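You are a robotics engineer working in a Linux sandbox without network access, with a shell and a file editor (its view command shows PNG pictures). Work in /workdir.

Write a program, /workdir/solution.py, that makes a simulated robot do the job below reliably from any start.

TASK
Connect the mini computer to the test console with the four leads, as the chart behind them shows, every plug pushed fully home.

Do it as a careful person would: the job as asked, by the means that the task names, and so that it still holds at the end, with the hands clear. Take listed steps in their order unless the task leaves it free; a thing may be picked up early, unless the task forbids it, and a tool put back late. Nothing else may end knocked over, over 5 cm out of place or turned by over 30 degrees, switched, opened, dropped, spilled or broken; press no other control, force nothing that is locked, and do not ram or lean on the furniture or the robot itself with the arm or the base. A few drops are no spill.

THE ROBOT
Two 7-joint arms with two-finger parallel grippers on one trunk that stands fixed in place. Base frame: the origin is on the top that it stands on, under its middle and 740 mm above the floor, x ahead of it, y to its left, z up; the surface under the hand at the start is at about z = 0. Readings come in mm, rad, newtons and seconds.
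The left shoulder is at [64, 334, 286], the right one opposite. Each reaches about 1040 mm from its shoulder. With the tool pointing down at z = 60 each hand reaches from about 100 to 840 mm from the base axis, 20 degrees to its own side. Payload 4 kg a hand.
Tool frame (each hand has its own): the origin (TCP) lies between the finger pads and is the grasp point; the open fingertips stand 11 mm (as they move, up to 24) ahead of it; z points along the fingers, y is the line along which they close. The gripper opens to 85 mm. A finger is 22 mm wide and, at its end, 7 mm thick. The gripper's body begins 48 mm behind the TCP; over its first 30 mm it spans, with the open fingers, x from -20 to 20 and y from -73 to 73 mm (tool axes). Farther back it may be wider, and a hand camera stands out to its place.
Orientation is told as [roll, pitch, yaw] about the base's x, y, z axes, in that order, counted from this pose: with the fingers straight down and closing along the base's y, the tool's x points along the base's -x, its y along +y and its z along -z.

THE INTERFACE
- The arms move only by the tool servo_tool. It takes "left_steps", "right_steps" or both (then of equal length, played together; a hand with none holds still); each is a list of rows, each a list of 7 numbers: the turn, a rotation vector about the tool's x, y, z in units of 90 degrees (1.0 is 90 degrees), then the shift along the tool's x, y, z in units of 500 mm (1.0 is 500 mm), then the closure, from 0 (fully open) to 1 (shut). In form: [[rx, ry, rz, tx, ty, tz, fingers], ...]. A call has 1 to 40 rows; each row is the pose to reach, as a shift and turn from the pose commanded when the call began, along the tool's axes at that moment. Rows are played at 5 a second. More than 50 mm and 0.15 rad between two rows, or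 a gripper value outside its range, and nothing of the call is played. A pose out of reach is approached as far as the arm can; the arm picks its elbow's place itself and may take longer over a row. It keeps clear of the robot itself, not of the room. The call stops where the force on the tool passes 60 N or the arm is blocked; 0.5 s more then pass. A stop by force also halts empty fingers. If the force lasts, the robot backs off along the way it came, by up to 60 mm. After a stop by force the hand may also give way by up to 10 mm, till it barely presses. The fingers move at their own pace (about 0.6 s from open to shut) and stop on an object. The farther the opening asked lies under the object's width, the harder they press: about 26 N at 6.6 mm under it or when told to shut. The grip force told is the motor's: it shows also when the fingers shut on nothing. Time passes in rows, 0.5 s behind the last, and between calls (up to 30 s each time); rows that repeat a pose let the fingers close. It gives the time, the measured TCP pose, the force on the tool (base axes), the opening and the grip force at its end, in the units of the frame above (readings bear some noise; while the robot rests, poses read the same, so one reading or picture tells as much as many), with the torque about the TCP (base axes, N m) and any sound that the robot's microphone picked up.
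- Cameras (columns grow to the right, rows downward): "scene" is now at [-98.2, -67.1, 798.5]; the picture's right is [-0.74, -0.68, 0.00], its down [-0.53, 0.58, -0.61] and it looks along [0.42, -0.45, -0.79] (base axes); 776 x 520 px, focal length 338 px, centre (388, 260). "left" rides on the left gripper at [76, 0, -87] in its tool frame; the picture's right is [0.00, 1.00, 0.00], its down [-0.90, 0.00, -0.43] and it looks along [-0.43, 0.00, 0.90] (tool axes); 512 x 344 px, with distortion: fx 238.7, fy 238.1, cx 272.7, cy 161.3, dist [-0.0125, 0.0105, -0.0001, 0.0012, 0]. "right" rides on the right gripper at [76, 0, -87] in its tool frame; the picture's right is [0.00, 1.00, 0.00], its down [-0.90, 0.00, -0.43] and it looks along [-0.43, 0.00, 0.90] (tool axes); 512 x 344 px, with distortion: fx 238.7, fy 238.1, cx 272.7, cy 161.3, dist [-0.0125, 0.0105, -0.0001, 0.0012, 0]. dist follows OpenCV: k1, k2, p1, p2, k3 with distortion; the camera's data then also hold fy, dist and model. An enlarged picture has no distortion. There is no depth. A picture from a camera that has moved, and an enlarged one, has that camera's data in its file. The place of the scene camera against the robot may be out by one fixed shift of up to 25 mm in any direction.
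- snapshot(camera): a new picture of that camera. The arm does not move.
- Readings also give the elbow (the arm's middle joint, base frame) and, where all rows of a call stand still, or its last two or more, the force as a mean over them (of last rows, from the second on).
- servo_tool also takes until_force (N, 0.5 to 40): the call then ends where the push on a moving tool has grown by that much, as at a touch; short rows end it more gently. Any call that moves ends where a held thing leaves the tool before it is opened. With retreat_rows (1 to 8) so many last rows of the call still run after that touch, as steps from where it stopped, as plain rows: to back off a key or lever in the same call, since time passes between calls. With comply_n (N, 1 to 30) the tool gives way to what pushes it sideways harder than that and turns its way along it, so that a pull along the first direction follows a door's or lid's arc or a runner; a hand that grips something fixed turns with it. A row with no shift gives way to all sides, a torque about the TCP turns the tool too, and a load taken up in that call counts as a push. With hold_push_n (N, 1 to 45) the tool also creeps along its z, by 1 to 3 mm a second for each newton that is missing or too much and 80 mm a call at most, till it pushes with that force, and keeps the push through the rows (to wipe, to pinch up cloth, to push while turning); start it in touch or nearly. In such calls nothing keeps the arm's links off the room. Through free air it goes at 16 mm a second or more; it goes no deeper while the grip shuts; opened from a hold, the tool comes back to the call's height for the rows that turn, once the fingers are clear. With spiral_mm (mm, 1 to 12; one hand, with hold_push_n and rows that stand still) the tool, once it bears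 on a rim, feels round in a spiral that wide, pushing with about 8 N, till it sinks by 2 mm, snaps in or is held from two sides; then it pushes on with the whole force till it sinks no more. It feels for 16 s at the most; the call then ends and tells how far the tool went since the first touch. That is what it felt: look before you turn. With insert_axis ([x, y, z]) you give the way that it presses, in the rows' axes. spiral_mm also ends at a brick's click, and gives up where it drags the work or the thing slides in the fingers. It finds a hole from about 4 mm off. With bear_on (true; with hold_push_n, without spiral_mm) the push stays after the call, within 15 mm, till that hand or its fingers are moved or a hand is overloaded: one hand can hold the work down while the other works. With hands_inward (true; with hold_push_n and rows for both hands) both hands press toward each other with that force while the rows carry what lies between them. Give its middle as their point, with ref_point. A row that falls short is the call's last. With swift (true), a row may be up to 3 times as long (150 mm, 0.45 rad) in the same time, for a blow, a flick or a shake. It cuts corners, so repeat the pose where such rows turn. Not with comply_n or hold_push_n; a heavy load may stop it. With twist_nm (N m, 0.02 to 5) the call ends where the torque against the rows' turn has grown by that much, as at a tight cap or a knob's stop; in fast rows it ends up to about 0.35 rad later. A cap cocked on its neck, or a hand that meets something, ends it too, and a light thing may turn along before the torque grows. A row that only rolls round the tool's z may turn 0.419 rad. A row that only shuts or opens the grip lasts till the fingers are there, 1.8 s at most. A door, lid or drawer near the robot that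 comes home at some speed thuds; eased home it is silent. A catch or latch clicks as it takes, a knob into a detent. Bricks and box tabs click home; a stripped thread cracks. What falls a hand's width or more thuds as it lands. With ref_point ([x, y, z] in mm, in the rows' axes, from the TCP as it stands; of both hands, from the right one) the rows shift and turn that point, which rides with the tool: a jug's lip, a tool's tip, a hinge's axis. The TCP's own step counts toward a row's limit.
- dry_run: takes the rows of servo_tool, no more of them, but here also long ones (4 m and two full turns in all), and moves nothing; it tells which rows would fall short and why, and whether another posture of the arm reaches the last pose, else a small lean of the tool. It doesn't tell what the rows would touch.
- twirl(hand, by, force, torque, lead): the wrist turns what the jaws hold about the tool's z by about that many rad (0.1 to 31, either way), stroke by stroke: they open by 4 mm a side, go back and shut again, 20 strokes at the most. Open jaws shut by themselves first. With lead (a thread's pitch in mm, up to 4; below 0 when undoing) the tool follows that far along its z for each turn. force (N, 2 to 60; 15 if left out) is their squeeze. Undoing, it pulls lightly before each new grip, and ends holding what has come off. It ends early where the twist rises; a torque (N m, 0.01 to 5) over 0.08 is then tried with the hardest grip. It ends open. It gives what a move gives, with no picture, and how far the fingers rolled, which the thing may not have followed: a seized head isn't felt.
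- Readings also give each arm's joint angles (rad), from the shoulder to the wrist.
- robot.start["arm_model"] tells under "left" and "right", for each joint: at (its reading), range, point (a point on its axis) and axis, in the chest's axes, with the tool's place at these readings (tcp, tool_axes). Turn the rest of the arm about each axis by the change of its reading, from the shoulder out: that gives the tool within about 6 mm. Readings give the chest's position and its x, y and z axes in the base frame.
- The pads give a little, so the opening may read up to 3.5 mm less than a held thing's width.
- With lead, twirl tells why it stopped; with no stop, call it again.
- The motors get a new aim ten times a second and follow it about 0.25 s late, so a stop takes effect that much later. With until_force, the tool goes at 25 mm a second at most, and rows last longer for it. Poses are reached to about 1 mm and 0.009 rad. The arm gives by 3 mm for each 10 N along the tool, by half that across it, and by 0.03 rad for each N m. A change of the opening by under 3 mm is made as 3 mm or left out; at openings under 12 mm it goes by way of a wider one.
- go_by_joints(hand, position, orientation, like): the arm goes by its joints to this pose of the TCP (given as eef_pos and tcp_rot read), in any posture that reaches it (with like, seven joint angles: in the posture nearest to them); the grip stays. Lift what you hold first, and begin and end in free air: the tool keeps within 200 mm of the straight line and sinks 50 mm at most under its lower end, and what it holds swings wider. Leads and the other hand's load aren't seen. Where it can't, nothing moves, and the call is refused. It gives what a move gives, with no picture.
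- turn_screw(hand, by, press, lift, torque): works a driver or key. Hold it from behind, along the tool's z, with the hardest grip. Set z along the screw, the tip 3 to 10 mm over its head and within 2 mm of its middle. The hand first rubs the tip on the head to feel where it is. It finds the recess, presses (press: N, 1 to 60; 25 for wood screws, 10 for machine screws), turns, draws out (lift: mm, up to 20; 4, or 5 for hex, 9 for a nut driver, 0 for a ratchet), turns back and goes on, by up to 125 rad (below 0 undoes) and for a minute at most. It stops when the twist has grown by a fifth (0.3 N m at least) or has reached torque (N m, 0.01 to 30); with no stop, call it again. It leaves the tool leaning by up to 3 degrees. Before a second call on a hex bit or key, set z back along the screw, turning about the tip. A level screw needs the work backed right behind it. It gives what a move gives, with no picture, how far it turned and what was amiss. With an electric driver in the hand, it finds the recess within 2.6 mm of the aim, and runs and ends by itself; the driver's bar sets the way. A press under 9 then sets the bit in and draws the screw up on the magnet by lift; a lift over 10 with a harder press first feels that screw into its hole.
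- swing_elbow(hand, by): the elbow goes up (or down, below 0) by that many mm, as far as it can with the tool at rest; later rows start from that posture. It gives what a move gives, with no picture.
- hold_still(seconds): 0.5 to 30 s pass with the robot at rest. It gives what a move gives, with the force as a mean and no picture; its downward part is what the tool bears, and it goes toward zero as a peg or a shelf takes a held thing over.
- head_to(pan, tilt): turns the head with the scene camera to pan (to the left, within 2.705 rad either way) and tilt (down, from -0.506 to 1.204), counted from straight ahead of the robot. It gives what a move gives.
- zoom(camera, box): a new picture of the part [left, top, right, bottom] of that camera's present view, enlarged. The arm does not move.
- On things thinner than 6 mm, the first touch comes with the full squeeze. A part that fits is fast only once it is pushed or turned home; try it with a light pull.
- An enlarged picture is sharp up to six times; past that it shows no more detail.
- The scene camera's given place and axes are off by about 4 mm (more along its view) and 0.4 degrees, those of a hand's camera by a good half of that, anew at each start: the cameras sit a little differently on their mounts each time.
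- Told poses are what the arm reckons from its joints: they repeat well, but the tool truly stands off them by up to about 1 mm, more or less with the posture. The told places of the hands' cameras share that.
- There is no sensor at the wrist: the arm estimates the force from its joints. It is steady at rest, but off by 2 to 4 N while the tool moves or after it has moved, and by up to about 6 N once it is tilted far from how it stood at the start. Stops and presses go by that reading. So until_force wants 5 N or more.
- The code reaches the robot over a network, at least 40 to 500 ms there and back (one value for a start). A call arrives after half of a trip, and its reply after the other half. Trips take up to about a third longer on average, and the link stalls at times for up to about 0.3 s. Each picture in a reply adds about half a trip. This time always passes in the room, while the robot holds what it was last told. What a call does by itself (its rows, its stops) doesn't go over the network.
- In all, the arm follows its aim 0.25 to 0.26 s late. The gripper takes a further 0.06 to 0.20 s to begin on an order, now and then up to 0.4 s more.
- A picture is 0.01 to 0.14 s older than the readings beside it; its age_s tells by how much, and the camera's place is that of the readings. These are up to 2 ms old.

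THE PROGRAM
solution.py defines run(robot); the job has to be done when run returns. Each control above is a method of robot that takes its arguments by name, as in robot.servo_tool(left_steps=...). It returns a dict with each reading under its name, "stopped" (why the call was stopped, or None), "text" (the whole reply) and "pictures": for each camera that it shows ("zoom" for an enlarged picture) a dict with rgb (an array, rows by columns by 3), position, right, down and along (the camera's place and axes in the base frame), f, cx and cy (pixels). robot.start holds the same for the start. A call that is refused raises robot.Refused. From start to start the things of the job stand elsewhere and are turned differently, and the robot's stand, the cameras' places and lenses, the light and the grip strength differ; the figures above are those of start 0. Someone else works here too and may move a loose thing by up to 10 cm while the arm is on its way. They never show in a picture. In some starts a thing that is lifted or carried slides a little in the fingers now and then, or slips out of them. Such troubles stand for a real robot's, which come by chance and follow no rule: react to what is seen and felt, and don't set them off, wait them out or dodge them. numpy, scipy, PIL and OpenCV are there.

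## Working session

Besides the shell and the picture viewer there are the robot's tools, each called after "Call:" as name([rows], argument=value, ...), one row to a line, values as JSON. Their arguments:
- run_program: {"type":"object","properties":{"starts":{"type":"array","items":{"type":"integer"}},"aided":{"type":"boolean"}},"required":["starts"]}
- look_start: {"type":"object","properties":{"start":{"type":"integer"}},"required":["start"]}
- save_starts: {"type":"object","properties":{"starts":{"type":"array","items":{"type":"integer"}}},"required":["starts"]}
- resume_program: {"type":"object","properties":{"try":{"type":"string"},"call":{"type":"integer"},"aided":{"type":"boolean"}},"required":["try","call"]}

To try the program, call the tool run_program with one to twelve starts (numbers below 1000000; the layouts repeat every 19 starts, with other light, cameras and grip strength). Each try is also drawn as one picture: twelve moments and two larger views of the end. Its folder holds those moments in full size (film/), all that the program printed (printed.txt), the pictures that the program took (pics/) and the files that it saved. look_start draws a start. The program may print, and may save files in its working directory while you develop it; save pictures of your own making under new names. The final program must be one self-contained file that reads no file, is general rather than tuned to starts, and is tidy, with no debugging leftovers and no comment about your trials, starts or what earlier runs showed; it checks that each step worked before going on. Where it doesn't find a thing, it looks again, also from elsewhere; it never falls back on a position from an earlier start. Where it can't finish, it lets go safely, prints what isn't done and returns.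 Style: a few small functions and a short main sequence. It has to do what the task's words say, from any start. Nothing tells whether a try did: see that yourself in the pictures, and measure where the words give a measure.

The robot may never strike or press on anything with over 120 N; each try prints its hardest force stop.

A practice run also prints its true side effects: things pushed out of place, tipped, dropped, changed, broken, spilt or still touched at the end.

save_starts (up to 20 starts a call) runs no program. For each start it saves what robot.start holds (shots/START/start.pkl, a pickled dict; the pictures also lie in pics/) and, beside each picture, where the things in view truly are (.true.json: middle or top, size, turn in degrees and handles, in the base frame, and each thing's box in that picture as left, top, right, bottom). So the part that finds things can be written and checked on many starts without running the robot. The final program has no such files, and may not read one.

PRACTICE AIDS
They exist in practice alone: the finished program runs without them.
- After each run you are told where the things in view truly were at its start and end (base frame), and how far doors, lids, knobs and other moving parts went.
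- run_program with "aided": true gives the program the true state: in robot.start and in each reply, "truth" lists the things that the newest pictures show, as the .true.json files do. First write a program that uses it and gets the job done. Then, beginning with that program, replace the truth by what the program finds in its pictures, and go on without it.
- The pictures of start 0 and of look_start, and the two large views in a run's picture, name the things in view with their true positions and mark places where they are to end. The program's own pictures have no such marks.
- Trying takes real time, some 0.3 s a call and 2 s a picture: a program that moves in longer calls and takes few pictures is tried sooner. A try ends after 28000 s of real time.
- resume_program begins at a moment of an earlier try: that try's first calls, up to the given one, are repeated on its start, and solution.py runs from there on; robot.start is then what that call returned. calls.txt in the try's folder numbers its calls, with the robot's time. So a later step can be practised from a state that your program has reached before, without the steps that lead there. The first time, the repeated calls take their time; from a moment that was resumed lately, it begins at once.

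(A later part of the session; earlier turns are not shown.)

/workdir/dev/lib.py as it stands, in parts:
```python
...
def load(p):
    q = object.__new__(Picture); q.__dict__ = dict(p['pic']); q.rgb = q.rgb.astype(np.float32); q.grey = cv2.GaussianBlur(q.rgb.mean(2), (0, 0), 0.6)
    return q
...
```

```bash
cd /workdir && python3 - <<'EOF'
import glob, cv2, numpy as np
rows=[]
for run in ('037_start215','037_start219','038_start221','038_start223','038_start224'):
    fs=sorted((int(f.split('/')[-1].split('_')[0]),f) for f in glob.glob(f'runs/{run}/pics/*_zoom.png'))
    # the chart picture is the one whose camera looks most nearly level
    import json
    chart=min(fs,key=lambda nf: abs(json.load(open(nf[1][:-3]+'json'))['along'][2]))
    ims=[cv2.resize(cv2.imread(f),(420,282),interpolation=cv2.INTER_AREA) for _,f in (chart,fs[-4],fs[-3])]
    ims=[np.ascontiguousarray(i[::-1,::-1]) for i in ims]
    cv2.putText(ims[0],run[-3:],(4,18),0,0.6,(0,0,255),2)
    rows.append(np.hstack(ims))
cv2.imwrite('/tmp/a.png',np.vstack(rows))
EOF
for r in 037_start215 037_start219 038_start223 038_start224; do echo $r; grep -v -E 'servo_tool$|zoom$' runs/$r/calls.txt | cut -c1-160 | head -12; done; cmp solution.py dev/src.py && cmp solution.py runs/038_start227/solution.py && echo same
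```

```text
037_start215
78 143.2 s go_by_joints
252 552.9 s go_by_joints
305 683.6 s go_by_joints
037_start219
2 5.5 s go_by_joints
188 339.6 s go_by_joints
038_start223
263 507.7 s go_by_joints
038_start224
34 39.3 s go_by_joints
223 392.6 s go_by_joints
276 509.3 s go_by_joints
same
```

View /tmp/a.png

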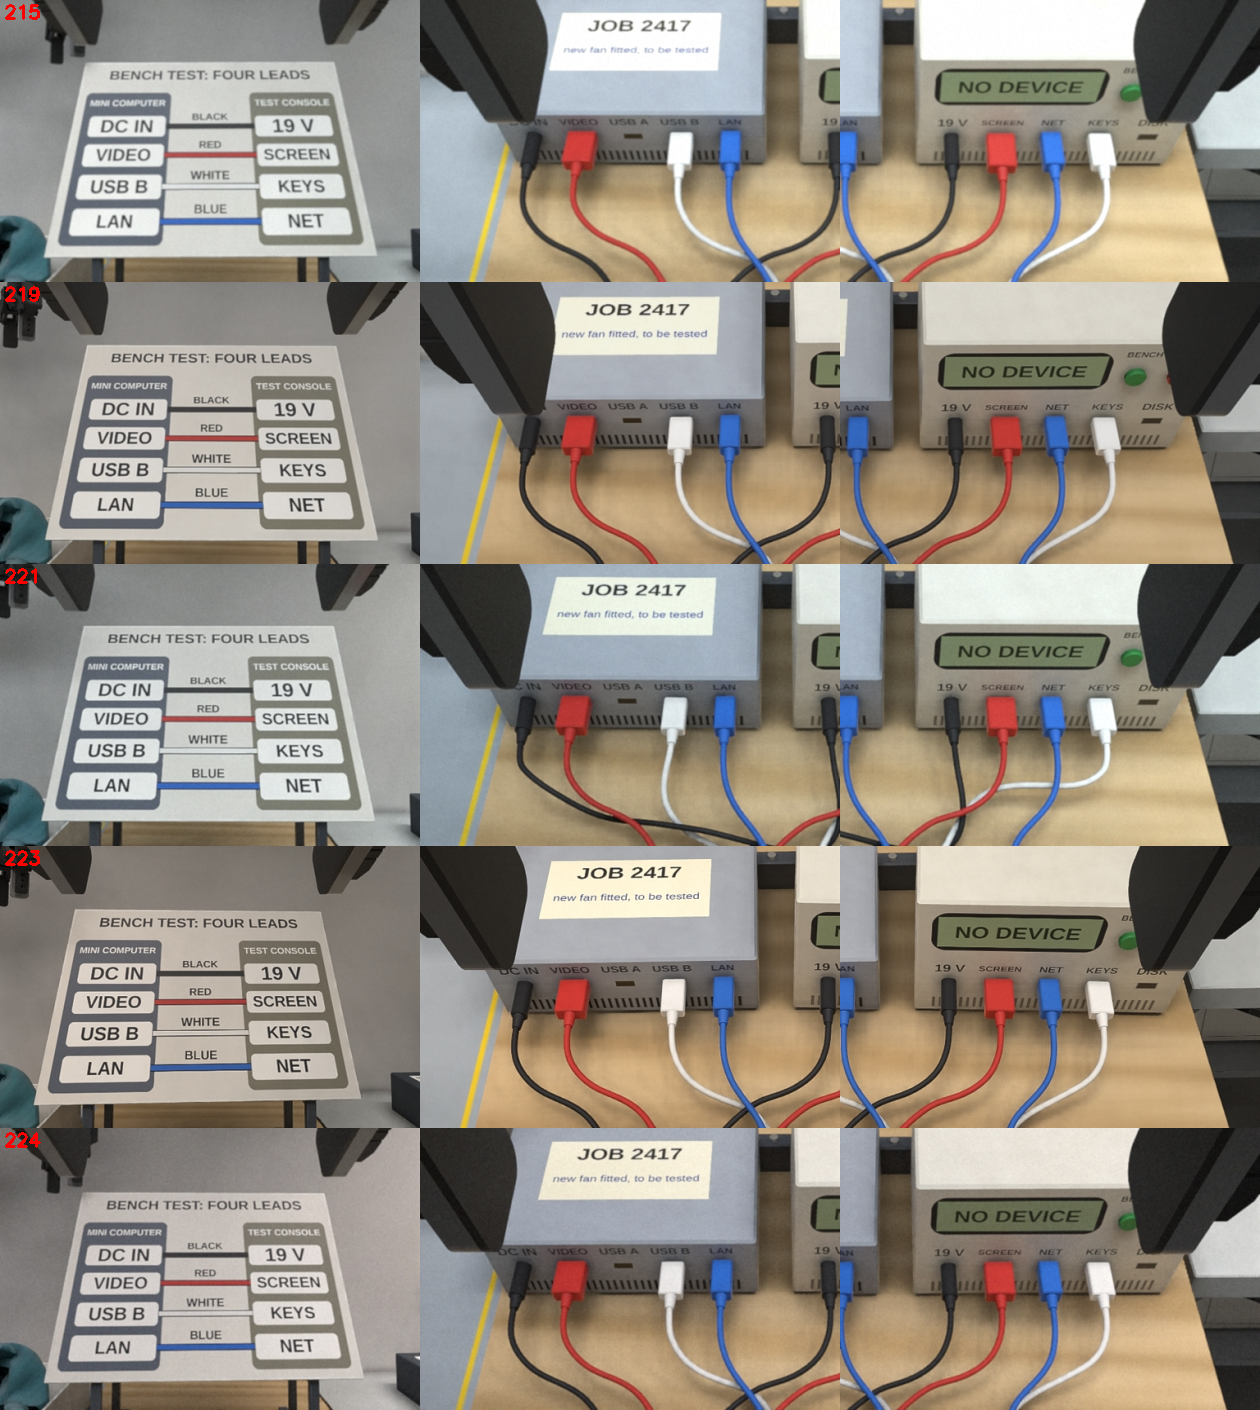

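```bash
cd /workdir && python3 - <<'EOF'
import glob, cv2, numpy as np, json
def zs(run): return sorted((int(f.split('/')[-1].split('_')[0]),f) for f in glob.glob(f'runs/{run}/pics/*_zoom.png'))
def tile(n,f,tag):
    im=np.ascontiguousarray(cv2.resize(cv2.imread(f),(256,172),interpolation=cv2.INTER_AREA)[::-1,::-1]); cv2.putText(im,f'{tag}:{n}',(3,14),0,0.45,(0,0,255),1); return im
for run in ('037_start215','037_start219','038_start223','038_start224'):
    print(run,[(n,int(json.load(open(f[:-3]+'json'))['position'][2])) for n,f in zs(run) if 60<n<215])
n,f=[z for z in zs('037_start215') if z[0]==36][0]
cv2.imwrite('/tmp/b.png',cv2.imread(f)[::-1,::-1])
EOF
```

```text
037_start215 [(68, 421), (70, 421), (71, 421), (72, 421), (76, 148), (87, 117), (100, 421), (101, 420), (102, 420), (103, 421), (107, 160), (117, 153), (134, 154), (150, 154), (169, 422), (170, 422), (171, 422), (172, 422), (176, 159), (185, 153), (195, 422), (196, 422), (197, 422), (198, 422), (201, 159), (210, 153)]
037_start219 [(69, 420), (70, 420), (71, 420), (72, 420), (76, 161), (87, 136), (98, 419), (99, 419), (100, 419), (101, 419), (105, 158), (115, 152), (126, 421), (127, 421), (128, 421), (129, 421), (132, 158), (142, 152), (152, 420), (153, 421), (154, 421), (155, 421), (159, 152), (168, 144), (184, 152), (198, 421), (199, 421), (200, 421), (201, 421), (204, 159), (213, 151)]
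038_start223 [(68, 421), (69, 421), (70, 421), (71, 421), (75, 142), (86, 137), (97, 421), (98, 421), (99, 421), (100, 421), (104, 159), (114, 154), (125, 421), (126, 421), (127, 421), (128, 421), (132, 159), (141, 151), (154, 421), (155, 421), (156, 421), (157, 421), (161, 155), (170, 148), (180, 421), (181, 421), (182, 421), (183, 421), (187, 151), (196, 144), (206, 421), (207, 421), (208, 421), (209, 421), (212, 145)]
038_start224 [(68, 420), (69, 420), (70, 420), (71, 420), (75, 158), (86, 152), (98, 422), (99, 422), (110, 420), (111, 420), (112, 420), (113, 420), (117, 151), (127, 135), (137, 420), (138, 420), (139, 420), (140, 420), (144, 159), (160, 420), (161, 421), (162, 421), (163, 421), (166, 159), (176, 153), (186, 421), (187, 421), (188, 421), (189, 421), (192, 141), (201, 128), (211, 421), (212, 421), (213, 421)]
```

View /tmp/b.png

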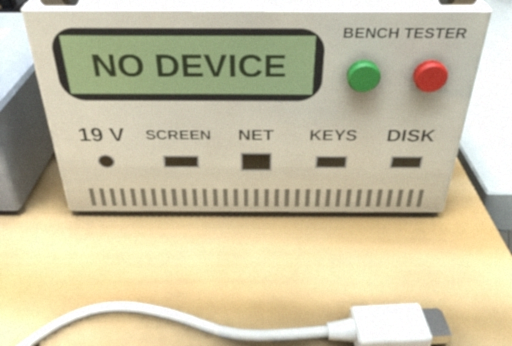

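```bash
cd /workdir && python3 - <<'EOF'
import glob, cv2, numpy as np
def tile(run,n):
    im=np.ascontiguousarray(cv2.resize(cv2.imread(f'runs/{run}/pics/{n:03d}_zoom.png'),(300,202),interpolation=cv2.INTER_AREA)[::-1,::-1]); cv2.putText(im,f'{run[-3:]}:{n}',(3,14),0,0.5,(0,0,255),2); return im
rows=[[tile(r,n) for n in ns] for r,ns in (('037_start215',(117,134,150,171)),('037_start219',(152,168,184,198)),('038_start223',(132,141,155,157)),('038_start224',(139,144,160,162)))]
cv2.imwrite('/tmp/a.png',np.vstack([np.hstack(r) for r in rows]))
EOF
sed -n 144,160p runs/038_start224/calls.txt | tr '\n' ';'
```

```text
144 243.8 s servo_tool;145 243.9 s zoom;146 246.0 s servo_tool;147 247.4 s servo_tool;148 251.9 s servo_tool;149 253.7 s servo_tool;150 255.3 s servo_tool;151 256.5 s servo_tool;152 258.5 s servo_tool;153 260.7 s servo_tool;154 260.8 s zoom;155 261.0 s zoom;156 261.3 s zoom;157 261.5 s zoom;158 267.3 s servo_tool;159 269.5 s servo_tool;160 269.6 s zoom;
```

View /tmp/a.png

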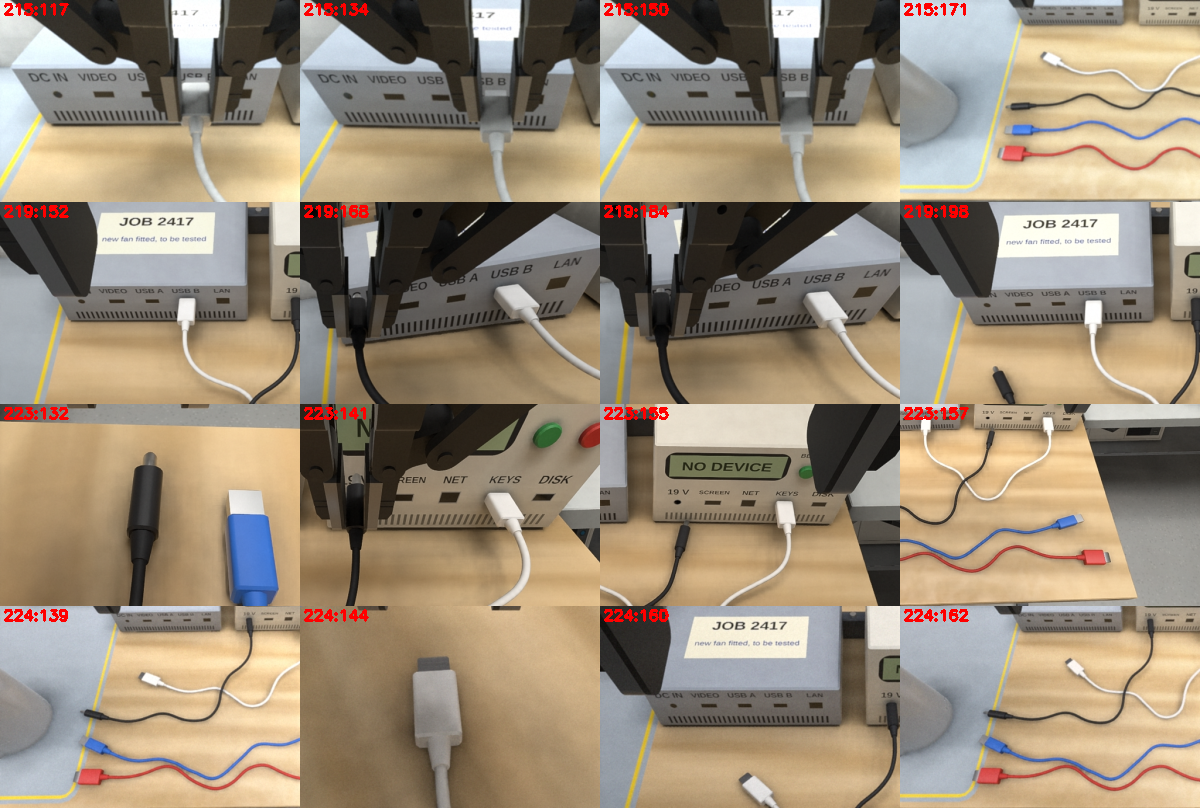

